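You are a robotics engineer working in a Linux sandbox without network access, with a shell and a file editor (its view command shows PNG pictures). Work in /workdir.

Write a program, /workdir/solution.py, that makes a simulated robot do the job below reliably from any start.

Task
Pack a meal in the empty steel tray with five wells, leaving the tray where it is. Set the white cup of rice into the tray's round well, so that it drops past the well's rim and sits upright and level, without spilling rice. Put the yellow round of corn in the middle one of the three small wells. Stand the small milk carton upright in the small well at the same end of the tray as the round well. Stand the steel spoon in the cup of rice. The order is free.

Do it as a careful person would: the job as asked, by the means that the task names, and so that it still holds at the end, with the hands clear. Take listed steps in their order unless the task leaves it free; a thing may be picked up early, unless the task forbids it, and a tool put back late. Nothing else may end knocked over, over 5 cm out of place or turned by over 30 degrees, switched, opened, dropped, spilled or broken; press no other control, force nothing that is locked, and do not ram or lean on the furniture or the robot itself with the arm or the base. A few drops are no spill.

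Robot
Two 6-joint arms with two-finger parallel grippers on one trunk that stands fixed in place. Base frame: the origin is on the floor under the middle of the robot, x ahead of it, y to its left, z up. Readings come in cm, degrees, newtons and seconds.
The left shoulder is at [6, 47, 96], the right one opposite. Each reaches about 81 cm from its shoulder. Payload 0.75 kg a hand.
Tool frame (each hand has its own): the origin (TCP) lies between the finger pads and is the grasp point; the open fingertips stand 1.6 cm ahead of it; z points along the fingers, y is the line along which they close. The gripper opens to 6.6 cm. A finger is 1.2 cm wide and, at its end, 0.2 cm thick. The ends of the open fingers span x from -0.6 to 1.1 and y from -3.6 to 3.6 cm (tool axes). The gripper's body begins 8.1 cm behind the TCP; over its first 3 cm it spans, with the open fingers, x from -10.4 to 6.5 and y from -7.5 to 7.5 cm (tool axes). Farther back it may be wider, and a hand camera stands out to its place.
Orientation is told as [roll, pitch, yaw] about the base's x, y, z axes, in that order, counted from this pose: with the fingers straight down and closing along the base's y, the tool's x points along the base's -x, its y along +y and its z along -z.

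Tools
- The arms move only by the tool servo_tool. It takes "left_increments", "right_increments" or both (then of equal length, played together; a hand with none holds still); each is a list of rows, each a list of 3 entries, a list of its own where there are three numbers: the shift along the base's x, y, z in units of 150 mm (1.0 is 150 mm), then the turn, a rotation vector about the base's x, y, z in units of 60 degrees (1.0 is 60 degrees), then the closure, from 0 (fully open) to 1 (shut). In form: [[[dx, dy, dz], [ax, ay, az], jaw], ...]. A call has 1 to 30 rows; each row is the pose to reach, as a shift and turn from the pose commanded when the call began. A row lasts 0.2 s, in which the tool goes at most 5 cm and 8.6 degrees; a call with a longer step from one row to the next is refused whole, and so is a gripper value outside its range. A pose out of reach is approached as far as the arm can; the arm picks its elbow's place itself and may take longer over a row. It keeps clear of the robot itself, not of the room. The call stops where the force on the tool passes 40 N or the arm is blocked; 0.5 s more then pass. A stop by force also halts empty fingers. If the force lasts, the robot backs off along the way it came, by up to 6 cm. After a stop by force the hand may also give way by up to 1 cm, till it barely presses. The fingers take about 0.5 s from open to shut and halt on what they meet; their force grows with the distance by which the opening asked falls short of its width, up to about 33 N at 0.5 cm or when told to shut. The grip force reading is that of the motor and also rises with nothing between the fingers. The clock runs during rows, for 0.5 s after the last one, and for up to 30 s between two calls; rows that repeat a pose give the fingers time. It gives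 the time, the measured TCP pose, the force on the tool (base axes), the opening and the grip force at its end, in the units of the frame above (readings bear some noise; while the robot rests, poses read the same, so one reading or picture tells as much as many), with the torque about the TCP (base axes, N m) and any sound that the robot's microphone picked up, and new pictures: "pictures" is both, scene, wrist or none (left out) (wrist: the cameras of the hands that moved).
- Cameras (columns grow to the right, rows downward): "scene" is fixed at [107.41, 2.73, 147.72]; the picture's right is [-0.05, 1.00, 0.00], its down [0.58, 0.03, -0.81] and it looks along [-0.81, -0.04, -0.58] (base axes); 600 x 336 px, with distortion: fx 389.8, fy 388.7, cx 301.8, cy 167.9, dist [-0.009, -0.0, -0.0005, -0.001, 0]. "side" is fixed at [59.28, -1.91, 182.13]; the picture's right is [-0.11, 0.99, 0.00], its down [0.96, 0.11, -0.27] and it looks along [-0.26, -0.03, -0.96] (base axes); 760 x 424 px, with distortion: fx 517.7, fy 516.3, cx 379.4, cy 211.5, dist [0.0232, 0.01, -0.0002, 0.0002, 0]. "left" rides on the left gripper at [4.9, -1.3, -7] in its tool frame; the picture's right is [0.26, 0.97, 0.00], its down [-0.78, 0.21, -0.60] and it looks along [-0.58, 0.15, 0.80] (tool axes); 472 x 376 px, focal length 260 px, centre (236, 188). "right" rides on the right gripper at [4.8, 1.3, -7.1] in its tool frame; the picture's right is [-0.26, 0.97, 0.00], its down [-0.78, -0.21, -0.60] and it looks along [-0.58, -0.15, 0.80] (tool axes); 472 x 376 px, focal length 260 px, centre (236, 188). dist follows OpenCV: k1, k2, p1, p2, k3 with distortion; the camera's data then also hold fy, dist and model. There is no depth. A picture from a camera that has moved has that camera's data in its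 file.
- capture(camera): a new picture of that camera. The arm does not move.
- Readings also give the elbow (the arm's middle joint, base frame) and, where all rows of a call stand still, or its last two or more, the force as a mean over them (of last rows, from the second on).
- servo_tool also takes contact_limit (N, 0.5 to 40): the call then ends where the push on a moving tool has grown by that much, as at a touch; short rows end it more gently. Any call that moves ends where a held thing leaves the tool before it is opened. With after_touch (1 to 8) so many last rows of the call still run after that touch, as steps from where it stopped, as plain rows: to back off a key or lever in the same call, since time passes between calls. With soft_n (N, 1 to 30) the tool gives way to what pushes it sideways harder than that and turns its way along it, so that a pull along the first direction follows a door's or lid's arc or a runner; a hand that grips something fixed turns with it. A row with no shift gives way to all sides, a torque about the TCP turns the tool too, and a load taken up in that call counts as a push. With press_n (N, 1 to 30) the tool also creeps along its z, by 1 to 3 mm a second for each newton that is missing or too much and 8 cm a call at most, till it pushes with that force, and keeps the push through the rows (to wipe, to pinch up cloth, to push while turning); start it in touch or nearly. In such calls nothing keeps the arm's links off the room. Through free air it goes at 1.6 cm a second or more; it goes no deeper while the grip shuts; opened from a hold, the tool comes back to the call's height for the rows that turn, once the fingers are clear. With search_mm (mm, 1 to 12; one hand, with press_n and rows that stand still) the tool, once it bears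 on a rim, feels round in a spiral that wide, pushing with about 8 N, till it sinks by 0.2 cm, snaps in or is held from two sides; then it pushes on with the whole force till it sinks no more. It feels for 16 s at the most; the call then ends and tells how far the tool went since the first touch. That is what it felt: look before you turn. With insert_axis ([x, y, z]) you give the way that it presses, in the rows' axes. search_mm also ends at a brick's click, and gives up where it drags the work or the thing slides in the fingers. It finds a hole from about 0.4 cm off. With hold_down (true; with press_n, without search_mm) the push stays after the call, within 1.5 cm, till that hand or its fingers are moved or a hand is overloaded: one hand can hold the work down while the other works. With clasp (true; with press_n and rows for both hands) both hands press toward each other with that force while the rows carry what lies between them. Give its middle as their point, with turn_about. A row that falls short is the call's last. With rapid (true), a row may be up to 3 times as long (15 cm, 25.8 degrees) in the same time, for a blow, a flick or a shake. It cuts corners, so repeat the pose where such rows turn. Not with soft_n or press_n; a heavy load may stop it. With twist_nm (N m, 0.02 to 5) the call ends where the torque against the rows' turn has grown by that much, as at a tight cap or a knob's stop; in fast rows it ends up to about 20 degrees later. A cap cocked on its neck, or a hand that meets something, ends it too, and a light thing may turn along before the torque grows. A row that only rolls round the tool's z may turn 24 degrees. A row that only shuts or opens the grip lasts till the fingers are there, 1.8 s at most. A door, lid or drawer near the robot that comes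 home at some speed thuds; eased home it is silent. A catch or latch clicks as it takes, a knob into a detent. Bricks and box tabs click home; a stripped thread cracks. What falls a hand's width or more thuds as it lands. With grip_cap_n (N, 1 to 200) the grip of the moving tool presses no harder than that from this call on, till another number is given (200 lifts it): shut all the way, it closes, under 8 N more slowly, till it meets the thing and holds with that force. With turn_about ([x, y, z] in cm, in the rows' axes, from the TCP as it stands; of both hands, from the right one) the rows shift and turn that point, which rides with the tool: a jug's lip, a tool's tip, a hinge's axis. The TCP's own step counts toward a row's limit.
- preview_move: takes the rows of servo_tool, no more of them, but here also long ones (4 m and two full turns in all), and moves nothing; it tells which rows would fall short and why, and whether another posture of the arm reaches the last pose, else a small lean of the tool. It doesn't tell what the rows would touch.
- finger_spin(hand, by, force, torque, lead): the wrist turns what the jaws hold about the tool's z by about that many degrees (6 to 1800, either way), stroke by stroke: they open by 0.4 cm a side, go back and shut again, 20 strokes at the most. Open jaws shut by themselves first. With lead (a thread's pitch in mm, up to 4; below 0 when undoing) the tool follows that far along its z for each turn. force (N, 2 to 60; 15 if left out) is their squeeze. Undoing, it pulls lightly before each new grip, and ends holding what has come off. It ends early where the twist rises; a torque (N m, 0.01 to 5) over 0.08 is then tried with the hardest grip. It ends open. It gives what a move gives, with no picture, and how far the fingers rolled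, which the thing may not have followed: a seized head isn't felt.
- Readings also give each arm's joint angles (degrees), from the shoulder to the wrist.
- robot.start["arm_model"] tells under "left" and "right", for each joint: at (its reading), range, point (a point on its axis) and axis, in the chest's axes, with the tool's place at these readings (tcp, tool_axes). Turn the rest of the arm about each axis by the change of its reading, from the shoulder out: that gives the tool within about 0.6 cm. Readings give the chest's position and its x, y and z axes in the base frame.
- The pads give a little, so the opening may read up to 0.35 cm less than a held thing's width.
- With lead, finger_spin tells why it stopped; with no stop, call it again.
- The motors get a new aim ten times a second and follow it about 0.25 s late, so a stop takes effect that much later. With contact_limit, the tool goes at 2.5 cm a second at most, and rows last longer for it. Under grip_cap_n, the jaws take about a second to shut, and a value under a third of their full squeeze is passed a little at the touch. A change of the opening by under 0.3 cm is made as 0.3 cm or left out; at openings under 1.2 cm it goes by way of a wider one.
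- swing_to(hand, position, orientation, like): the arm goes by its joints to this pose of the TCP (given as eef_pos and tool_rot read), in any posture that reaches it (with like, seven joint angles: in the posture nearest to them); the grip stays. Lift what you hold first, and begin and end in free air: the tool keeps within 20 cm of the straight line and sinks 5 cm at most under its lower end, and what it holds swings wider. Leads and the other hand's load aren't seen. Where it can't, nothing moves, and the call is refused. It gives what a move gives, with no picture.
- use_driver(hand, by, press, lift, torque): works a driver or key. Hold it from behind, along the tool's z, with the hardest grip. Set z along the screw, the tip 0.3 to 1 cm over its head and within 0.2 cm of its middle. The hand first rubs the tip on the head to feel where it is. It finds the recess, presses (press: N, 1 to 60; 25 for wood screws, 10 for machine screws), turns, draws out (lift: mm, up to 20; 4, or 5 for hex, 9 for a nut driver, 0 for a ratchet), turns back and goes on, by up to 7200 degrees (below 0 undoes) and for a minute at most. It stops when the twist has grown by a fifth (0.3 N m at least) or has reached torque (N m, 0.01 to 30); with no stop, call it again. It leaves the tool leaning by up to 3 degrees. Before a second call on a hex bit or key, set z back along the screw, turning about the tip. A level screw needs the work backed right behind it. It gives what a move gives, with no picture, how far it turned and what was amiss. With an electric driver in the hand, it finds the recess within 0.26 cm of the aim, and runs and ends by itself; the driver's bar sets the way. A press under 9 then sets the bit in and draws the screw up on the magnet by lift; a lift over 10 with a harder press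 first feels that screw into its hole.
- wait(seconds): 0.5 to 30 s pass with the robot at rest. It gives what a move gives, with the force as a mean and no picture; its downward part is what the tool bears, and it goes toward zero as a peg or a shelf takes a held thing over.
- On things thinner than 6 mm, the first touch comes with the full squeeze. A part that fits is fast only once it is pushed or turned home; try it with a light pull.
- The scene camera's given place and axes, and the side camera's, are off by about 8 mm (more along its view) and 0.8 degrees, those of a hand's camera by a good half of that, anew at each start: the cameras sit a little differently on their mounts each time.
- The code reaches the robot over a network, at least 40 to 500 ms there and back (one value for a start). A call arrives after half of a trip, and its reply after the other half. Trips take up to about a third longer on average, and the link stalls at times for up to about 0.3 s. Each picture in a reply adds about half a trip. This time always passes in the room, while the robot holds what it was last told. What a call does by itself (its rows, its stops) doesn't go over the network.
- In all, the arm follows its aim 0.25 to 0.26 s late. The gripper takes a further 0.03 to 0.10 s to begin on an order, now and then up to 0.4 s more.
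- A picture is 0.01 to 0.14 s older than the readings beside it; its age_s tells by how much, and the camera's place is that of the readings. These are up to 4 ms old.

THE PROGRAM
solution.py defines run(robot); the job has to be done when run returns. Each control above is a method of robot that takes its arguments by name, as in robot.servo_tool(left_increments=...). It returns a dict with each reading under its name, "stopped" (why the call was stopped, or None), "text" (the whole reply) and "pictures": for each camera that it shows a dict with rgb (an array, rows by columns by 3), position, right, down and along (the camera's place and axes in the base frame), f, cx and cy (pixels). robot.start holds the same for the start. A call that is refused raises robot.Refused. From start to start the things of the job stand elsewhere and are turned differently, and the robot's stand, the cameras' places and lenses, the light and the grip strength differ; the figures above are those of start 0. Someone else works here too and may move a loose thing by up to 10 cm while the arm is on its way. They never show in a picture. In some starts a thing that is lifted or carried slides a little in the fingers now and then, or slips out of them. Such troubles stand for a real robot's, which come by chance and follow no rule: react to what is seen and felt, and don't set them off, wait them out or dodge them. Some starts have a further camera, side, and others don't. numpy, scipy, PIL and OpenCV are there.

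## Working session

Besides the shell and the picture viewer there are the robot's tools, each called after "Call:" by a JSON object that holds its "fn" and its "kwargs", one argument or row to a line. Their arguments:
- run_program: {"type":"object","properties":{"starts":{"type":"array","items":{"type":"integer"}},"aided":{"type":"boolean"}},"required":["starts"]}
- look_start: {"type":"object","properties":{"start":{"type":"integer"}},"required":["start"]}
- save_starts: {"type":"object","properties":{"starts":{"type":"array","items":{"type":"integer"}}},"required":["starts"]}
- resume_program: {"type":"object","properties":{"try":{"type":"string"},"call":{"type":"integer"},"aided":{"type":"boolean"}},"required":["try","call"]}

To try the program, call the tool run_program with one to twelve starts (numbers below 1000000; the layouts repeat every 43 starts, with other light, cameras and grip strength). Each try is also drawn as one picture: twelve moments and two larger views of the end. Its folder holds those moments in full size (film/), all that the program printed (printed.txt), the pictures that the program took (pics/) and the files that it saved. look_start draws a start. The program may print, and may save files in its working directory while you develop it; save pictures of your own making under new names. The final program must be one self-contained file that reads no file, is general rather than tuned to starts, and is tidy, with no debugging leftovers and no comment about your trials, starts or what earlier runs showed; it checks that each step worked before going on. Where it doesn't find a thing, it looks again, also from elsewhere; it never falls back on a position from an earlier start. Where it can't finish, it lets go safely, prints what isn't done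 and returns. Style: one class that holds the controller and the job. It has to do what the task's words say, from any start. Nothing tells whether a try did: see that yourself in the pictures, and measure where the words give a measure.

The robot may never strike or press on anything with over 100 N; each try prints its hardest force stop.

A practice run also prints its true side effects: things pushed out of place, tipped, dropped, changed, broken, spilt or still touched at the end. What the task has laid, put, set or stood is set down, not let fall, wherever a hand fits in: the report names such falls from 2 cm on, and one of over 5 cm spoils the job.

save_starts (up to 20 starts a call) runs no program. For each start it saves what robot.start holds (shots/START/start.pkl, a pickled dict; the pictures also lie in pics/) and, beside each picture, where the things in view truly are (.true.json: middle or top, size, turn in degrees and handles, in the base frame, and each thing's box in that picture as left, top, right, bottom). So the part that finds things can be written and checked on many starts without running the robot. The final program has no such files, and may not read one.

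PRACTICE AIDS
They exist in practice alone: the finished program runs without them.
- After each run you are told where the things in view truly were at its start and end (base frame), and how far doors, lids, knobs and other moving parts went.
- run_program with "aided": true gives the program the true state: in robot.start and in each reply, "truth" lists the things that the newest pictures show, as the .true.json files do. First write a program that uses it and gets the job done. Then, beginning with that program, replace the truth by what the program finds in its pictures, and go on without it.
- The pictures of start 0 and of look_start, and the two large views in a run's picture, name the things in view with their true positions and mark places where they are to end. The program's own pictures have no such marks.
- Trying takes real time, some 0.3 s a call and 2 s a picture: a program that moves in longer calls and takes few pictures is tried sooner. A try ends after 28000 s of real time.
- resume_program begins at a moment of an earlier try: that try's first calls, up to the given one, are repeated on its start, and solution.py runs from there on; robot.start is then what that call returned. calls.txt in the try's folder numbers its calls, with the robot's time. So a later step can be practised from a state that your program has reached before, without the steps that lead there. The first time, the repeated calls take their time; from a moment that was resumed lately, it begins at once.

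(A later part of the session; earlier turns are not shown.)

Call:
{"fn": "run_program", "kwargs": {
  "starts": [86,89,92,96,99,105,106,107,112,115]
}}

```text
start 86: the program ran to its end; ended at 322 s after 166 calls; force stops 0; side effects: none; picture: runs/028_start86/film.png
truly, at the start (base frame, cm): rice measuring cup middle [43.6, -23.5, 88.5], turned -164.0 degrees; left meal tray round well top [50.5, -4.6, 85.3], turned -90.0 degrees; corn round middle [56.6, 24.4, 86.8], turned 75.0 degrees; left meal tray middle small well top [59.1, 5.4, 85.3], turned -90.0 degrees; small plain milk carton middle [35.4, 11.8, 89.7], turned 94.0 degrees; left meal tray corner well top [49.8, 5.4, 85.3], turned -90.0 degrees; tasting spoon middle [32.8, -7.6, 85.2], turned -113.0 degrees; counter cloth middle [39.4, 31.9, 85.1], its own corners [[49.5, 25.9, 85.1], [49.4, 26.1, 85.3], [29.4, 26.4, 85.2], [29.4, 26.1, 85.1]], 52% lying open; steel meal tray middle [59.1, 0.0, 87.3], turned -90.0 degrees
truly, at the end (base frame, cm): rice measuring cup middle [50.2, -4.4, 88.9], turned -162.0 degrees; left meal tray round well top [50.5, -4.6, 85.3], turned -90.0 degrees; corn round middle [59.1, 5.4, 87.1], turned -17.0 degrees; left meal tray middle small well top [59.1, 5.4, 85.3], turned -90.0 degrees; small plain milk carton middle [50.0, 5.4, 90.1], turned 90.0 degrees; left meal tray corner well top [49.8, 5.4, 85.3], turned -90.0 degrees; tasting spoon middle [46.1, -4.1, 93.3], turned 1.0 degrees; counter cloth middle [39.4, 31.9, 85.1], its own corners [[49.5, 25.9, 85.1], [49.4, 26.1, 85.3], [29.4, 26.4, 85.2], [29.4, 26.1, 85.1]], 52% lying open; label printer start button middle [58.3, 40.0, 93.2], slid to -0.0 (shut 0.0, open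 0.5); cup sealer lever middle [65.2, -45.0, 110.3], turned to -0.0 degrees (shut 0.0, open 63.0); cup sealer switch middle [48.7, -59.5, 89.0], turned to 0.0 degrees (shut 0.0, open 90.0)
truly, parts that move: label printer start button slides from 0 (shut) to 5 (open) mm: -0 at the start, -0 to -0 on the way, -0 at the end; cup sealer lever turns from 0 (shut) to 63 (open) degrees: -0 at the start, -0 to -0 on the way, -0 at the end; cup sealer switch turns from 0 (shut) to 90 (open) degrees: 0 at the start, 0 to 0 on the way, 0 at the end; packing counter third column first drawer slides from 0 (shut) to 432 (open) mm: 0 at the start, 0 to 0 on the way, 0 at the end; sealing film roll turns from 0 (shut) to 360 (open) degrees: 0 at the start, 0 to 0 on the way, 0 at the end

start 89: the program ran to its end; ended at 383 s after 198 calls; force stops 0; side effects: none; picture: runs/028_start89/film.png
truly, at the start (base frame, cm): rice measuring cup middle [43.4, -33.7, 88.5], turned -156.0 degrees; left meal tray round well top [52.7, 10.3, 85.3], turned -174.0 degrees; corn round middle [40.2, 18.7, 86.8], turned 89.0 degrees; left meal tray middle small well top [63.5, 2.8, 85.3], turned -174.0 degrees; small plain milk carton middle [33.9, 15.9, 89.7], turned -164.0 degrees; left meal tray corner well top [62.5, 12.0, 85.3], turned -174.0 degrees; tasting spoon middle [31.9, 2.7, 85.2], turned 79.0 degrees; counter cloth middle [39.4, 31.9, 85.1], its own corners [[49.5, 25.9, 85.1], [49.4, 26.1, 85.3], [29.4, 26.4, 85.2], [29.4, 26.1, 85.1]], 52% lying open; steel meal tray middle [58.1, 2.2, 87.3], turned -174.0 degrees
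truly, at the end (base frame, cm): rice measuring cup middle [53.0, 10.1, 88.9], turned -148.0 degrees; left meal tray round well top [53.4, 9.9, 85.3], turned -175.0 degrees; corn round middle [64.3, 2.0, 87.1], turned 140.0 degrees; left meal tray middle small well top [64.1, 2.2, 85.3], turned -175.0 degrees; small plain milk carton middle [63.4, 11.4, 90.1], turned 160.0 degrees; left meal tray corner well top [63.3, 11.5, 85.3], turned -175.0 degrees; tasting spoon middle [49.2, 8.7, 93.3], turned 29.0 degrees; counter cloth middle [39.4, 31.9, 85.1], its own corners [[49.5, 25.9, 85.1], [49.4, 26.1, 85.3], [29.4, 26.4, 85.2], [29.4, 26.1, 85.1]], 52% lying open; label printer start button middle [58.3, 40.0, 93.2], slid to -0.0 (shut 0.0, open 0.5); cup sealer lever middle [65.2, -45.0, 110.3], turned to -0.0 degrees (shut 0.0, open 63.0)
truly, parts that move: label printer start button slides from 0 (shut) to 5 (open) mm: -0 at the start, -0 to -0 on the way, -0 at the end; cup sealer lever turns from 0 (shut) to 63 (open) degrees: -0 at the start, -0 to -0 on the way, -0 at the end; cup sealer switch turns from 0 (shut) to 90 (open) degrees: 0 at the start, 0 to 0 on the way, 0 at the end; packing counter third column first drawer slides from 0 (shut) to 432 (open) mm: 0 at the start, 0 to 0 on the way, 0 at the end; sealing film roll turns from 0 (shut) to 360 (open) degrees: 0 at the start, 0 to 0 on the way, 0 at the end

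start 92: the program ran to its end; ended at 359 s after 179 calls; force stops 3, the hardest at 40 N; side effects: none; picture: runs/028_start92/film.png
truly, at the start (base frame, cm): rice measuring cup middle [49.4, -26.8, 88.5], turned 173.0 degrees; left meal tray round well top [64.0, -6.6, 85.3], turned -31.0 degrees; corn round middle [53.3, 26.4, 86.8], turned 23.0 degrees; left meal tray middle small well top [60.0, 5.9, 85.3], turned -31.0 degrees; small plain milk carton middle [40.5, 20.6, 89.7], turned -4.0 degrees; left meal tray corner well top [55.1, -2.0, 85.3], turned -31.0 degrees; tasting spoon middle [37.2, -1.4, 85.2], turned 96.0 degrees; counter cloth middle [44.4, 36.8, 85.1], its own corners [[54.5, 30.9, 85.1], [54.4, 31.1, 85.3], [34.4, 31.4, 85.2], [34.5, 31.1, 85.1]], 52% lying open; steel meal tray middle [64.6, 3.1, 87.3], turned -31.0 degrees
truly, at the end (base frame, cm): rice measuring cup middle [64.1, -6.4, 88.9], turned 147.0 degrees; left meal tray round well top [64.3, -6.5, 85.3], turned -31.0 degrees; corn round middle [60.3, 6.0, 87.1], turned 68.0 degrees; left meal tray middle small well top [60.2, 6.0, 85.3], turned -31.0 degrees; small plain milk carton middle [55.4, -2.4, 90.1], turned -31.0 degrees; left meal tray corner well top [55.4, -2.0, 85.3], turned -31.0 degrees; tasting spoon middle [62.3, -10.0, 93.4], turned 73.0 degrees; counter cloth middle [44.4, 36.8, 85.1], its own corners [[54.5, 30.9, 85.1], [54.4, 31.1, 85.3], [34.4, 31.4, 85.2], [34.5, 31.1, 85.1]], 52% lying open; cup sealer switch middle [53.7, -54.5, 89.0], turned to 0.0 degrees (shut 0.0, open 90.0); label printer start button middle [63.3, 45.0, 93.2], slid to -0.0 (shut 0.0, open 0.5); cup sealer lever middle [70.2, -40.0, 110.3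], turned to -0.0 degrees (shut 0.0, open 63.0)
truly, parts that move: cup sealer switch turns from 0 (shut) to 90 (open) degrees: 0 at the start, 0 to 0 on the way, 0 at the end; cup sealer lever turns from 0 (shut) to 63 (open) degrees: -0 at the start, -0 to -0 on the way, -0 at the end; label printer start button slides from 0 (shut) to 5 (open) mm: -0 at the start, -0 to -0 on the way, -0 at the end; packing counter third column first drawer slides from 0 (shut) to 432 (open) mm: 0 at the start, 0 to 0 on the way, 0 at the end; sealing film roll turns from 0 (shut) to 360 (open) degrees: 0 at the start, 0 to 0 on the way, 0 at the end; packing counter third column second drawer slides from 0 (shut) to 432 (open) mm: 0 at the start, 0 to 0 on the way, 0 at the end

start 96: the program ran to its end; ended at 379 s after 206 calls; force stops 0; side effects: none; picture: runs/028_start96/film.png
truly, at the start (base frame, cm): rice measuring cup middle [38.1, -36.9, 88.5], turned 154.0 degrees; left meal tray round well top [69.6, -13.1, 85.3], turned 80.0 degrees; corn round middle [54.7, 13.7, 86.8], turned -76.0 degrees; left meal tray middle small well top [59.4, -21.5, 85.3], turned 80.0 degrees; small plain milk carton middle [36.7, 4.1, 89.7], turned -66.0 degrees; left meal tray corner well top [68.6, -23.1, 85.3], turned 80.0 degrees; tasting spoon middle [35.1, -12.4, 85.2], turned -85.0 degrees; cup sealer lever middle [65.2, -45.0, 110.3], turned to -0.0 degrees (shut 0.0, open 63.0); cup sealer switch middle [48.7, -59.5, 89.0], turned to 0.0 degrees (shut 0.0, open 90.0); steel meal tray middle [60.3, -16.2, 87.3], turned 80.0 degrees; counter cloth middle [39.4, 31.8, 85.1], its own corners [[49.5, 25.9, 85.1], [49.4, 26.1, 85.3], [29.4,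 26.4, 85.2], [29.5, 26.1, 85.1]], 52% lying open; sealing film roll middle [79.5, -45.0, 111.4], turned to 0.0 degrees (shut 0.0, open 360.0)
truly, at the end (base frame, cm): rice measuring cup middle [69.9, -13.1, 88.9], turned 160.0 degrees; left meal tray round well top [69.6, -13.1, 85.3], turned 80.0 degrees; corn round middle [59.2, -21.6, 87.1], turned -68.0 degrees; left meal tray middle small well top [59.4, -21.5, 85.3], turned 80.0 degrees; small plain milk carton middle [70.2, -23.3, 90.1], turned -95.0 degrees; left meal tray corner well top [68.6, -23.1, 85.3], turned 80.0 degrees; tasting spoon middle [58.6, -9.7, 87.5], turned -165.0 degrees; counter cloth middle [39.4, 31.8, 85.1], its own corners [[49.5, 25.9, 85.1], [49.4, 26.1, 85.3], [29.4, 26.4, 85.2], [29.5, 26.1, 85.1]], 52% lying open; label printer start button middle [58.3, 40.0, 93.2], slid to -0.0 (shut 0.0, open 0.5); cup sealer lever middle [65.2, -45.0, 110.3], turned to -0.0 degrees (shut 0.0, open 63.0)
truly, parts that move: cup sealer lever turns from 0 (shut) to 63 (open) degrees: -0 at the start, -0 to -0 on the way, -0 at the end; cup sealer switch turns from 0 (shut) to 90 (open) degrees: 0 at the start, 0 to 0 on the way, 0 at the end; sealing film roll turns from 0 (shut) to 360 (open) degrees: 0 at the start, 0 to 0 on the way, 0 at the end; label printer start button slides from 0 (shut) to 5 (open) mm: -0 at the start, -0 to -0 on the way, -0 at the end; packing counter third column first drawer slides from 0 (shut) to 432 (open) mm: 0 at the start, 0 to 0 on the way, 0 at the end; packing counter third column second drawer slides from 0 (shut) to 432 (open) mm: 0 at the start, 0 to 0 on the way, 0 at the end

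start 99: the program ran to its end; ended at 314 s after 170 calls; force stops 0; side effects: none; picture: runs/028_start99/film.png
truly, at the start (base frame, cm): rice measuring cup middle [41.5, -34.0, 88.5], turned -122.0 degrees; left meal tray round well top [49.0, -6.1, 85.3], turned -102.0 degrees; corn round middle [40.1, 19.6, 86.8], turned -94.0 degrees; left meal tray middle small well top [59.5, 1.9, 85.3], turned -102.0 degrees; small plain milk carton middle [31.5, 14.5, 89.7], turned -126.0 degrees; left meal tray corner well top [50.4, 3.8, 85.3], turned -102.0 degrees; tasting spoon middle [34.7, -17.5, 85.2], turned 58.0 degrees; counter cloth middle [39.4, 31.8, 85.1], its own corners [[49.5, 25.9, 85.1], [49.4, 26.1, 85.3], [29.4, 26.4, 85.2], [29.5, 26.1, 85.1]], 52% lying open; steel meal tray middle [58.4, -3.4, 87.3], turned -102.0 degrees; cup sealer lever middle [65.2, -45.0, 110.3], turned to -0.0 degrees (shut 0.0, open 63.0)
truly, at the end (base frame, cm): rice measuring cup middle [49.5, -5.9, 88.9], turned -137.0 degrees; left meal tray round well top [49.2, -5.8, 85.3], turned -102.0 degrees; corn round middle [59.6, 2.2, 87.1], turned -56.0 degrees; left meal tray middle small well top [59.7, 2.2, 85.3], turned -102.0 degrees; small plain milk carton middle [50.9, 4.0, 90.1], turned -106.0 degrees; left meal tray corner well top [50.6, 4.1, 85.3], turned -102.0 degrees; tasting spoon middle [54.1, -5.8, 93.3], turned 177.0 degrees; counter cloth middle [39.4, 31.8, 85.1], its own corners [[49.5, 25.9, 85.1], [49.4, 26.1, 85.3], [29.4, 26.4, 85.2], [29.5, 26.1, 85.1]], 52% lying open; label printer start button middle [58.3, 40.0, 93.2], slid to -0.0 (shut 0.0, open 0.5); cup sealer lever middle [65.2, -45.0, 110.3], turned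 to -0.0 degrees (shut 0.0, open 63.0); cup sealer switch middle [48.7, -59.5, 89.0], turned to 0.0 degrees (shut 0.0, open 90.0)
truly, parts that move: cup sealer lever turns from 0 (shut) to 63 (open) degrees: -0 at the start, -0 to -0 on the way, -0 at the end; cup sealer switch turns from 0 (shut) to 90 (open) degrees: 0 at the start, 0 to 0 on the way, 0 at the end; label printer start button slides from 0 (shut) to 5 (open) mm: -0 at the start, -0 to -0 on the way, -0 at the end; packing counter third column first drawer slides from 0 (shut) to 432 (open) mm: 0 at the start, 0 to 0 on the way, 0 at the end; sealing film roll turns from 0 (shut) to 360 (open) degrees: 0 at the start, 0 to 0 on the way, 0 at the end

start 105: the program ran to its end; ended at 326 s after 171 calls; force stops 0; side effects: none; picture: runs/028_start105/film.png
truly, at the start (base frame, cm): rice measuring cup middle [34.4, -17.9, 88.5], turned -164.0 degrees; left meal tray round well top [53.7, 15.3, 85.3], turned 173.0 degrees; corn round middle [37.8, 31.8, 86.8], turned -87.0 degrees; left meal tray middle small well top [62.6, 5.6, 85.3], turned 173.0 degrees; small plain milk carton middle [31.8, 14.1, 89.7], turned 104.0 degrees; left meal tray corner well top [63.7, 14.8, 85.3], turned 173.0 degrees; tasting spoon middle [32.2, -2.9, 85.2], turned 98.0 degrees; counter cloth middle [39.3, 41.9, 85.1], its own corners [[49.5, 35.9, 85.1], [49.4, 36.1, 85.3], [29.4, 36.4, 85.2], [29.4, 36.1, 85.1]], 52% lying open; steel meal tray middle [57.2, 6.2, 87.3], turned 173.0 degrees
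truly, at the end (base frame, cm): rice measuring cup middle [54.1, 15.4, 88.9], turned 176.0 degrees; left meal tray round well top [53.8, 15.3, 85.3], turned 173.0 degrees; corn round middle [62.9, 5.1, 87.1], turned -137.0 degrees; left meal tray middle small well top [62.6, 5.6, 85.3], turned 173.0 degrees; small plain milk carton middle [63.9, 14.3, 90.1], turned 76.0 degrees; left meal tray corner well top [63.8, 14.8, 85.3], turned 173.0 degrees; tasting spoon middle [53.3, 11.5, 93.1], turned 89.0 degrees; counter cloth middle [39.3, 41.9, 85.1], its own corners [[49.5, 35.9, 85.1], [49.4, 36.1, 85.3], [29.4, 36.4, 85.2], [29.4, 36.1, 85.1]], 52% lying open; cup sealer switch middle [48.7, -49.5, 89.0], turned to 0.0 degrees (shut 0.0, open 90.0); cup sealer lever middle [65.2, -35.0, 110.3], turned to -0.0 degrees (shut 0.0, open 63.0); label printer start button middle [58.3, 50.0, 93.2], slid to -0.0 (shut 0.0, open 0.5)
truly, parts that move: label printer start button slides from 0 (shut) to 5 (open) mm: -0 at the start, -0 to -0 on the way, -0 at the end; cup sealer switch turns from 0 (shut) to 90 (open) degrees: 0 at the start, 0 to 0 on the way, 0 at the end; cup sealer lever turns from 0 (shut) to 63 (open) degrees: -0 at the start, -0 to -0 on the way, -0 at the end; packing counter third column first drawer slides from 0 (shut) to 432 (open) mm: 0 at the start, 0 to 0 on the way, 0 at the end; sealing film roll turns from 0 (shut) to 360 (open) degrees: 0 at the start, 0 to 0 on the way, 0 at the end

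start 106: the program ran to its end; ended at 545 s after 225 calls; force stops 0; side effects: none; picture: runs/028_start106/film.png
truly, at the start (base frame, cm): rice measuring cup middle [40.2, -20.6, 88.5], turned -80.0 degrees; left meal tray round well top [63.9, 4.1, 85.3], turned 70.0 degrees; corn round middle [41.8, 29.0, 86.8], turned 130.0 degrees; left meal tray middle small well top [52.3, -2.2, 85.3], turned 70.0 degrees; small plain milk carton middle [31.3, 21.1, 89.7], turned -105.0 degrees; left meal tray corner well top [61.0, -5.5, 85.3], turned 70.0 degrees; tasting spoon middle [31.7, 4.6, 85.2], turned 90.0 degrees; steel meal tray middle [54.2, 2.8, 87.3], turned 70.0 degrees; counter cloth middle [39.3, 41.9, 85.1], its own corners [[49.5, 35.9, 85.1], [49.4, 36.1, 85.3], [29.4, 36.4, 85.2], [29.4, 36.1, 85.1]], 52% lying open
truly, at the end (base frame, cm): rice measuring cup middle [64.1, 4.5, 88.9], turned -59.0 degrees; left meal tray round well top [63.9, 4.1, 85.3], turned 70.0 degrees; corn round middle [52.5, -2.3, 87.1], turned 148.0 degrees; left meal tray middle small well top [52.3, -2.2, 85.3], turned 70.0 degrees; small plain milk carton middle [61.0, -5.6, 90.1], turned -110.0 degrees; tasting spoon middle [60.1, 3.8, 93.5], turned 17.0 degrees; counter cloth middle [39.3, 41.9, 85.1], its own corners [[49.5, 35.9, 85.1], [49.4, 36.1, 85.3], [29.4, 36.4, 85.2], [29.4, 36.1, 85.1]], 52% lying open; cup sealer switch middle [48.7, -49.5, 89.0], turned to 0.0 degrees (shut 0.0, open 90.0); cup sealer lever middle [65.2, -35.0, 110.3], turned to -0.0 degrees (shut 0.0, open 63.0); label printer start button middle [58.3, 50.0, 93.2], slid to -0.0 (shut 0.0, open 0.5)
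truly, parts that move: cup sealer switch turns from 0 (shut) to 90 (open) degrees: 0 at the start, 0 to 0 on the way, 0 at the end; cup sealer lever turns from 0 (shut) to 63 (open) degrees: -0 at the start, -0 to -0 on the way, -0 at the end; label printer start button slides from 0 (shut) to 5 (open) mm: -0 at the start, -0 to -0 on the way, -0 at the end; packing counter third column first drawer slides from 0 (shut) to 432 (open) mm: 0 at the start, 0 to 0 on the way, 0 at the end; sealing film roll turns from 0 (shut) to 360 (open) degrees: 0 at the start, 0 to 0 on the way, 0 at the end

start 107: the program ran to its end; ended at 305 s after 166 calls; force stops 0; side effects: none; picture: runs/028_start107/film.png
truly, at the start (base frame, cm): rice measuring cup middle [38.3, -30.9, 88.5], turned 78.0 degrees; left meal tray round well top [57.4, -2.6, 85.3], turned 13.0 degrees; corn round middle [36.9, 27.4, 86.8], turned -134.0 degrees; left meal tray middle small well top [45.7, 3.6, 85.3], turned 13.0 degrees; small plain milk carton middle [31.4, 16.8, 89.7], turned -10.0 degrees; left meal tray corner well top [47.8, -5.5, 85.3], turned 13.0 degrees; tasting spoon middle [31.4, 3.5, 85.2], turned -92.0 degrees; steel meal tray middle [51.0, 4.8, 87.3], turned 13.0 degrees; counter cloth middle [39.4, 36.8, 85.1], its own corners [[49.5, 30.9, 85.1], [49.4, 31.1, 85.3], [29.4, 31.4, 85.2], [29.5, 31.1, 85.1]], 52% lying open
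truly, at the end (base frame, cm): rice measuring cup middle [57.7, -2.7, 88.9], turned 124.0 degrees; left meal tray round well top [57.4, -2.6, 85.3], turned 13.0 degrees; corn round middle [45.6, 3.7, 87.1], turned -141.0 degrees; left meal tray middle small well top [45.7, 3.6, 85.3], turned 13.0 degrees; small plain milk carton middle [48.1, -6.0, 90.1], turned 13.0 degrees; left meal tray corner well top [47.8, -5.5, 85.3], turned 13.0 degrees; tasting spoon middle [56.9, 1.0, 92.8], turned -81.0 degrees; counter cloth middle [39.4, 36.8, 85.1], its own corners [[49.5, 30.9, 85.1], [49.4, 31.1, 85.3], [29.4, 31.4, 85.2], [29.5, 31.1, 85.1]], 52% lying open; label printer start button middle [58.3, 45.0, 93.2], slid to -0.0 (shut 0.0, open 0.5); cup sealer lever middle [65.2, -40.0, 110.3], turned to -0.0 degrees (shut 0.0, open 63.0); cup sealer switch middle [48.7, -54.5, 89.0], turned to 0.0 degrees (shut 0.0, open 90.0); steel meal tray middle [51.0, 4.8, 87.3], turned 13.0 degrees
truly, parts that move: cup sealer lever turns from 0 (shut) to 63 (open) degrees: -0 at the start, -0 to -0 on the way, -0 at the end; cup sealer switch turns from 0 (shut) to 90 (open) degrees: 0 at the start, 0 to 0 on the way, 0 at the end; label printer start button slides from 0 (shut) to 5 (open) mm: -0 at the start, -0 to -0 on the way, -0 at the end; packing counter third column first drawer slides from 0 (shut) to 432 (open) mm: 0 at the start, 0 to 0 on the way, 0 at the end; sealing film roll turns from 0 (shut) to 360 (open) degrees: 0 at the start, 0 to 0 on the way, 0 at the end

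start 112: the program ran to its end; ended at 332 s after 166 calls; force stops 0; side effects: none; picture: runs/028_start112/film.png
truly, at the start (base frame, cm): rice measuring cup middle [46.1, -24.9, 88.5], turned 95.0 degrees; left meal tray round well top [50.8, -9.3, 85.3], turned -91.0 degrees; corn round middle [45.3, 21.2, 86.8], turned -168.0 degrees; left meal tray middle small well top [59.6, 0.5, 85.3], turned -91.0 degrees; small plain milk carton middle [36.8, 7.8, 89.7], turned -21.0 degrees; left meal tray corner well top [50.3, 0.7, 85.3], turned -91.0 degrees; tasting spoon middle [33.1, -5.6, 85.2], turned 76.0 degrees; counter cloth middle [39.4, 36.8, 85.1], its own corners [[49.5, 30.9, 85.1], [49.4, 31.1, 85.3], [29.4, 31.4, 85.2], [29.5, 31.1, 85.1]], 52% lying open; steel meal tray middle [59.5, -4.9, 87.3], turned -91.0 degrees; cup sealer lever middle [65.2, -40.0, 110.3], turned to -0.0 degrees (shut 0.0, open 63.0)
truly, at the end (base frame, cm): rice measuring cup middle [50.9, -9.2, 88.9], turned 88.0 degrees; left meal tray round well top [50.6, -9.2, 85.3], turned -91.0 degrees; corn round middle [59.6, 0.2, 87.1], turned -144.0 degrees; left meal tray middle small well top [59.4, 0.7, 85.3], turned -91.0 degrees; small plain milk carton middle [50.2, 0.8, 90.1], turned 4.0 degrees; left meal tray corner well top [50.1, 0.8, 85.3], turned -91.0 degrees; tasting spoon middle [55.0, -10.7, 92.7], turned 157.0 degrees; counter cloth middle [39.4, 36.8, 85.1], its own corners [[49.5, 30.9, 85.1], [49.4, 31.1, 85.3], [29.4, 31.4, 85.2], [29.5, 31.1, 85.1]], 52% lying open; cup sealer switch middle [48.7, -54.5, 89.0], turned to 0.0 degrees (shut 0.0, open 90.0); cup sealer lever middle [65.2, -40.0, 110.3], turned to -0.0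 degrees (shut 0.0, open 63.0); label printer start button middle [58.3, 45.0, 93.2], slid to -0.0 (shut 0.0, open 0.5)
truly, parts that move: cup sealer lever turns from 0 (shut) to 63 (open) degrees: -0 at the start, -0 to -0 on the way, -0 at the end; cup sealer switch turns from 0 (shut) to 90 (open) degrees: 0 at the start, 0 to 0 on the way, 0 at the end; label printer start button slides from 0 (shut) to 5 (open) mm: -0 at the start, -0 to -0 on the way, -0 at the end; packing counter third column first drawer slides from 0 (shut) to 432 (open) mm: 0 at the start, 0 to 0 on the way, 0 at the end; sealing film roll turns from 0 (shut) to 360 (open) degrees: 0 at the start, 0 to 0 on the way, 0 at the end

start 115: the program ran to its end; ended at 418 s after 194 calls; force stops 0; side effects: none; picture: runs/028_start115/film.png
truly, at the start (base frame, cm): rice measuring cup middle [38.7, -20.1, 88.5], turned -175.0 degrees; left meal tray round well top [52.8, 16.7, 85.3], turned -179.0 degrees; corn round middle [49.7, 29.8, 86.8], turned -82.0 degrees; left meal tray middle small well top [63.0, 8.3, 85.3], turned -179.0 degrees; small plain milk carton middle [39.0, 21.2, 89.7], turned 90.0 degrees; left meal tray corner well top [62.8, 17.6, 85.3], turned -179.0 degrees; tasting spoon middle [32.3, 0.6, 85.2], turned -76.0 degrees; steel meal tray middle [57.6, 8.2, 87.3], turned -179.0 degrees; counter cloth middle [39.3, 41.9, 85.1], its own corners [[49.5, 35.9, 85.1], [49.4, 36.1, 85.3], [29.4, 36.4, 85.2], [29.4, 36.1, 85.1]], 52% lying open
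truly, at the end (base frame, cm): rice measuring cup middle [53.0, 16.7, 88.9], turned -88.0 degrees; left meal tray round well top [52.8, 16.8, 85.3], turned -179.0 degrees; corn round middle [63.3, 8.2, 87.1], turned -45.0 degrees; left meal tray middle small well top [62.9, 8.4, 85.3], turned -179.0 degrees; small plain milk carton middle [63.2, 17.4, 90.1], turned 71.0 degrees; left meal tray corner well top [62.8, 17.7, 85.3], turned -179.0 degrees; tasting spoon middle [32.3, 0.6, 85.2], turned -76.0 degrees; counter cloth middle [39.3, 41.9, 85.1], its own corners [[49.5, 35.9, 85.1], [49.4, 36.1, 85.3], [29.4, 36.4, 85.2], [29.4, 36.1, 85.1]], 52% lying open; cup sealer switch middle [48.7, -49.5, 89.0], turned to 0.0 degrees (shut 0.0, open 90.0); cup sealer lever middle [65.2, -35.0, 110.3], turned to -0.0 degrees (shut 0.0, open 63.0); label printer start button middle [58.3, 50.0, 93.2], slid to -0.0 (shut 0.0, open 0.5)
truly, parts that move: cup sealer switch turns from 0 (shut) to 90 (open) degrees: 0 at the start, 0 to 0 on the way, 0 at the end; cup sealer lever turns from 0 (shut) to 63 (open) degrees: -0 at the start, -0 to -0 on the way, -0 at the end; label printer start button slides from 0 (shut) to 5 (open) mm: -0 at the start, -0 to -0 on the way, -0 at the end; packing counter third column first drawer slides from 0 (shut) to 432 (open) mm: 0 at the start, 0 to 0 on the way, 0 at the end; sealing film roll turns from 0 (shut) to 360 (open) degrees: 0 at the start, 0 to 0 on the way, 0 at the end
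```

```bash
cd /workdir; cat runs/028_start96/out.txt | tail -n 80
```

```text
[26 t36] believe corn [55.27 13.35 86.82] y-0 t0 0.66
[26 t36] believe cup [ 38.91 -37.58  88.62] y-0 t0 0.74
[26 t36] believe carton [37.19  3.74 89.76] y114 t0 0.57
[26 t36] believe spoon [ 35.81 -12.81  85.33] y-87 t0 0.42
[26 t36] plan corn left m1.00 pick[54.92 13.96 88.15] t35 put[53.5   5.7  88.13] t35 e0 RELAY
[29 t57] rival corn [55.52 13.29 86.82] y0 t0 0.58
[29 t57] believe corn [55.49 13.37 87.02] y-0 t0 0.58
[33 t62] rival corn [55.51 13.34 86.83] y-0 t0 0.60
[33 t62] believe corn [55.5  13.39 87.  ] y-0 t0 0.61
[36 t67] at grip corn [-0.02 -0.01  0.02  0.29  0.23 -0.38]
[37 t70] shut corn 4.84 6.40
[41 t72] load corn [55.39 13.24 93.2 ] y-1 t4 0.61 [-0.11 -0.12  0.05  0.11 -1.53  0.1 ] 4.81
[45 t76] load corn [53.35  5.52 94.37] y1 t3 0.63 [-0.09 -0.03 -0.03  0.11 -1.17  0.08] 4.81
[45 t76] put plan corn left m1.00 pick[53.    5.9  95.91] t35 put[53.14  5.45 88.32] t38 e0 RELAY
[49 t85] at put corn [ 0.24 -0.03  0.12 -0.4  -0.44  0.31] 8.10
[56 t94] believe corn [53.6   4.76 87.04] y0 t0 0.60
[56 t94] plan corn right m1.00 pick[52.96  4.39 88.71] t40 put[ 59.42 -21.8   89.96] t40 e1.2 
[61 t105] rival corn [59.11 -3.15 86.8 ] y0 t0 0.03
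[61 t105] doubt corn [53.6   4.76 87.04] y0 t0 0.00
Setback: the corn is no longer where it was.
[70 t120] believe corn [53.65  5.3  86.81] y-1 t1 0.69
[70 t120] plan corn right m0.86 pick[53.43  5.13 88.88] t44 put[ 60.05 -21.54  90.36] t45 e1.2 
[73 t135] rival corn [53.93  5.26 86.78] y0 t0 0.61
[73 t135] believe corn [54.01  5.31 86.7 ] y-1 t1 0.61
[77 t140] rival corn [54.05  5.12 86.75] y0 t0 0.61
[77 t140] believe corn [54.48  5.27 86.57] y-2 t1 0.58
[80 t145] at grip corn [ 0.04 -0.03  0.    0.06 -0.21 -0.15]
[81 t147] shut corn 4.72 5.00
[85 t150] load corn [53.45  3.76 92.62] y-2 t2 0.59 [-0.08 -0.16 -0.26  0.56 -1.7  -0.63] 4.72
[89 t156] load corn [ 59.02 -22.05  95.91] y5 t7 0.64 [ 0.06 -0.07  0.07  0.2  -0.06 -0.24] 4.72
[89 t156] put plan corn right m1.00 pick[ 59.35 -22.02  97.81] t39 put[ 60.53 -21.29  90.22] t41 e1.2 
[95 t166] at put corn [ 0.01 -0.04 -0.06 -0.13 -0.02 -0.17] 4.80
[102 t178] believe corn [ 60.03 -21.54  87.22] y5 t0 0.64
[102 t178] plan cup right m0.06 pick[ 34.63 -35.99  91.02] t45 put[ 66.52 -10.73  91.2 ] t45 e0 
[104 t194] rival cup [ 38.85 -36.7   88.54] y-0 t0 0.42
[104 t194] believe cup [ 38.78 -36.91  89.13] y0 t0 0.71
[107 t198] rival cup [ 38.91 -36.52  88.53] y-0 t0 0.40
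[107 t198] believe cup [ 38.88 -36.81  89.02] y-0 t0 0.68
[110 t203] at grip cup [-0.06 -0.08 -0.09  0.33  0.23 -0.05]
[111 t204] shut cup 1.87 24.60
[115 t207] load cup [ 37.47 -35.66  94.02] y3 t27 0.67 [-1.72 -3.12  2.13 18.42 -0.9  17.43] 1.66
[120 t216] load cup [ 70.02 -14.7   98.76] y-12 t16 0.61 [  0.35   2.43  -0.33 -10.73  -1.15 -12.47] 1.28
[120 t216] put plan cup right m1.00 pick[ 64.89 -11.53 101.01] t51 put[ 65.7  -10.82  92.57] t48 e0 
[126 t228] at put cup [ 0.01  0.12  0.56  0.15 -0.69  0.16] 6.50
[133 t237] believe corn [ 59.97 -21.49  87.34] y5 t0 0.65
[133 t237] believe cup [ 70.4  -12.81  88.98] y-10 t0 0.62
[133 t237] plan carton right m1.00 pick[36.48  3.43 92.44] t50 put[ 68.71 -22.87  92.73] t50 e0 
[137 t251] rival carton [37.68  4.14 89.73] y113 t0 0.54
[137 t251] believe carton [37.77  4.19 89.58] y113 t0 0.60
[141 t256] rival carton [37.64  4.2  89.68] y113 t0 0.60
[141 t256] believe carton [37.7   4.23 89.57] y114 t0 0.68
[144 t261] at grip carton [-0.01 -0.05 -0.13  0.1  -0.19  0.16]
[145 t264] shut carton 3.82 8.50
[149 t267] load carton [37.79  4.54 95.87] y114 t2 0.44 [ 0.   -0.2   0.02  0.2  -0.05 -0.07] 3.82
[154 t276] load carton [ 67.58 -23.65  98.4 ] y77 t11 0.34 [-0.79 -0.04 -1.52  0.26 -8.62 -0.48] 3.82
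[154 t276] put plan carton right m0.94 pick[ 67.93 -23.93 100.77] t48 put[ 70.38 -23.35  92.39] t51 e0 
[161 t289] at put carton [ 0.13 -0.08  0.48 -0.03 -0.53  0.22] 6.20
[168 t299] believe corn [ 60.04 -21.54  87.36] y5 t0 0.64
[168 t299] believe cup [ 70.51 -12.87  88.96] y-10 t0 0.65
[168 t299] believe carton [ 71.04 -23.27  90.19] y85 t0 0.36
[168 t299] plan spoon right m0.46 pick[35.5  -7.56 86.51] t15 put[ 63.95 -11.7   97.88] t95 e0.0 
[170 t308] rival spoon [ 45.19 -13.09  85.3 ] y71 t0 0.21
[170 t308] believe spoon [ 35.99 -12.32  85.26] y-85 t0 0.58
[173 t315] rival spoon [ 44.08 -12.35  85.3 ] y70 t0 0.22
[173 t315] believe spoon [ 36.   -12.25  85.16] y-85 t0 0.53
[179 t329] at grip spoon [-0.   -0.13  0.22 -0.03 -0.07 -0.2 ]
[180 t330] shut spoon 1.06 24.00
[184 t333] load spoon [ 35.91 -12.24  92.85] y-86 t6 0.48 [ 0.04  0.02 -0.62 -0.01  3.9   0.95] 1.06
[190 t344] load spoon [ 54.93 -10.73 106.77] y-60 t91 0.42 [-0.56  0.05  0.56  0.14 -5.15  0.01] 1.03
[190 t344] put plan spoon right m1.00 pick[ 51.9   -8.22 109.65] t81 put[ 64.1  -11.69  97.38] t92 e0.0 
[196 t358] at put spoon [ 0.08  0.02 -0.19 -0.55 -0.08  0.03] 8.00
[204 t370] believe corn [ 60.04 -21.5   87.38] y5 t0 0.65
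[204 t370] believe cup [ 70.75 -12.95  88.97] y-10 t0 0.66
[204 t370] believe carton [ 71.01 -23.19  90.29] y87 t0 0.40
[204 t370] believe spoon [ 66.91 -12.58  92.82] y12 t115 0.30
The meal is packed.
cpu 71 t 379.4
```

```bash
cd /workdir; cat runs/028_start115/out.txt | tail -n 80; ls runs/028_start115 runs/028_start96
```

```text
[28 t62] believe corn [49.86 30.21 86.75] y-0 t0 0.52
[28 t62] believe cup [ 39.28 -19.74  88.54] y-0 t0 0.52
[28 t62] doubt carton [39.18 21.44 89.74] y91 t0 0.33
[28 t62] doubt spoon [49.09  5.12 85.3 ] y-86 t0 0.25
[53 t130] believe carton [39.1  21.39 89.7 ] y90 t0 0.34
[53 t130] believe spoon [57.23  3.73 85.33] y-76 t0 0.32
[53 t130] plan corn left m0.94 pick[49.67 30.91 88.41] t40 put[62.89  9.25 89.96] t40 e1.2 
[56 t149] rival corn [49.93 29.91 86.83] y0 t0 0.59
[56 t149] believe corn [49.92 30.02 87.05] y-0 t0 0.62
[59 t153] rival corn [49.95 29.94 86.84] y0 t0 0.60
[59 t153] believe corn [49.95 30.04 87.08] y-0 t0 0.63
[63 t159] at grip corn [-0.02 -0.02 -0.15 -0.11  0.1   0.03]
[64 t162] shut corn 4.72 5.60
[68 t164] load corn [49.74 29.94 94.26] y-0 t3 0.41 [-0.01 -0.03 -0.03  0.17 -1.69  0.15] 4.72
[72 t171] load corn [63.34  8.9  95.36] y27 t6 0.44 [-0.07  0.01 -0.2   0.02 -2.62  0.02] 4.72
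[72 t171] put plan corn left m0.66 pick[62.94  9.3  96.75] t38 put[62.82  9.02 89.64] t42 e1.2 
[79 t182] at put corn [ 0.02  0.09  0.01 -0.1  -0.03  0.07] 2.70
[86 t191] believe corn [63.42  8.53 87.5 ] y31 t0 0.61
[86 t191] plan cup right m1.00 pick[ 39.61 -24.24  91.39] t0 put[ 36.83 -14.5   91.35] t0 e0 RELAY
[90 t205] rival cup [ 39.22 -19.94  88.56] y-0 t0 0.54
[90 t205] believe cup [ 39.12 -19.97  88.77] y-0 t0 0.62
[93 t209] rival cup [ 39.25 -20.    88.5 ] y-0 t0 0.52
[93 t209] believe cup [ 39.09 -19.94  88.8 ] y-0 t0 0.57
[96 t214] at grip cup [ 0.1  -0.01 -0.02 -0.03  0.    0.03]
[97 t216] shut cup 1.56 21.70
[101 t219] load cup [ 38.48 -19.84  95.61] y1 t3 0.28 [ 0.17  0.29  0.07 -1.25  0.23 -0.71] 1.44
[105 t223] load cup [ 36.45 -10.34  96.26] y-0 t0 0.27 [0. 0. 0. 0. 0. 0.] 1.44
[105 t223] put plan cup right m1.00 pick[ 36.96 -15.01  99.05] t1 put[ 37.01 -14.65  91.32] t1 e0 RELAY
[109 t233] at put cup [ 0.03  0.06  0.64  0.29 -0.26  0.06] 7.60
[116 t243] believe corn [63.38  8.51 87.41] y31 t0 0.61
[116 t243] believe cup [ 36.81 -10.66  88.76] y0 t0 0.42
[116 t243] plan cup left m1.00 pick[38.52 -6.46 91.4 ] t25 put[49.39 19.75 91.44] t25 e0 
[120 t257] rival cup [ 36.81 -10.78  88.53] y0 t0 0.59
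[120 t257] believe cup [ 36.79 -10.75  88.61] y0 t0 0.60
[123 t262] rival cup [ 36.85 -10.78  88.5 ] y0 t0 0.57
[123 t262] believe cup [ 36.85 -10.77  88.51] y0 t0 0.58
[128 t269] at grip cup [-0.01 -0.05  0.04 -0.22 -0.12  0.04]
[129 t271] shut cup 1.64 26.00
[133 t273] load cup [36.3  -9.84 94.34] y1 t5 0.44 [ 0.05  0.14 -0.11  0.58 -1.95 -0.78] 1.64
[138 t282] load cup [52.8  17.35 93.47] y86 t5 0.56 [-0.02 -0.03  0.14  0.25  0.8   0.4 ] 1.60
[138 t282] put plan cup left m1.00 pick[48.8  19.3  96.54] t27 put[48.9  19.19 91.52] t26 e0 
[144 t294] at put cup [-0.01 -0.04  0.29 -0.19 -0.66  0.31] 9.20
[151 t304] believe corn [63.42  8.64 87.52] y31 t0 0.61
[151 t304] believe cup [53.11 16.96 89.14] y87 t0 0.56
[151 t304] plan carton left m1.00 pick[38.4  21.39 92.58] t35 put[62.37 17.96 92.92] t35 e0 
[153 t308] rival carton [39.31 21.2  89.73] y91 t0 0.49
[153 t308] believe carton [39.35 21.21 89.65] y91 t0 0.52
[157 t313] rival carton [39.33 21.18 89.73] y91 t0 0.52
[157 t313] believe carton [39.35 21.2  89.68] y91 t0 0.53
[160 t319] at grip carton [ 0.07  0.01 -0.02  0.01 -0.35  0.13]
[161 t322] shut carton 3.78 9.10
[165 t324] load carton [39.   21.42 96.71] y90 t4 0.44 [ 0.06 -0.4   0.01  1.27  0.35  0.74] 3.78
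[169 t331] load carton [62.13 17.88 96.24] y92 t12 0.35 [-1.11  0.23 -1.14 -0.74 -9.83 -0.39] 3.78
[169 t331] put plan carton left m0.98 pick[62.48 17.81 98.76] t33 put[62.04 18.41 92.58] t45 e0 
[176 t347] at put carton [ 0.03  0.09  0.25 -0.41 -0.75  0.  ] 6.80
[183 t357] believe corn [63.38  8.67 87.52] y31 t0 0.58
[183 t357] believe cup [53.08 17.01 89.26] y87 t0 0.57
[183 t357] believe carton [63.23 17.82 90.35] y72 t0 0.39
Setback: there is no safe way to move the spoon.
Setback: there is no safe way to move the spoon.
Setback: there is no safe way to move the spoon.
Setback: there is no safe way to move the spoon.
Setback: there is no safe way to move the spoon.
Not done: the spoon.
cpu 107 t 418.4
runs/028_start115:
calls.txt
film
film.png
log.pkl
looks.pkl
out.txt
pics
printed.txt
solution.py

runs/028_start96:
calls.txt
film
film.png
log.pkl
looks.pkl
out.txt
pics
printed.txt
solution.py
```

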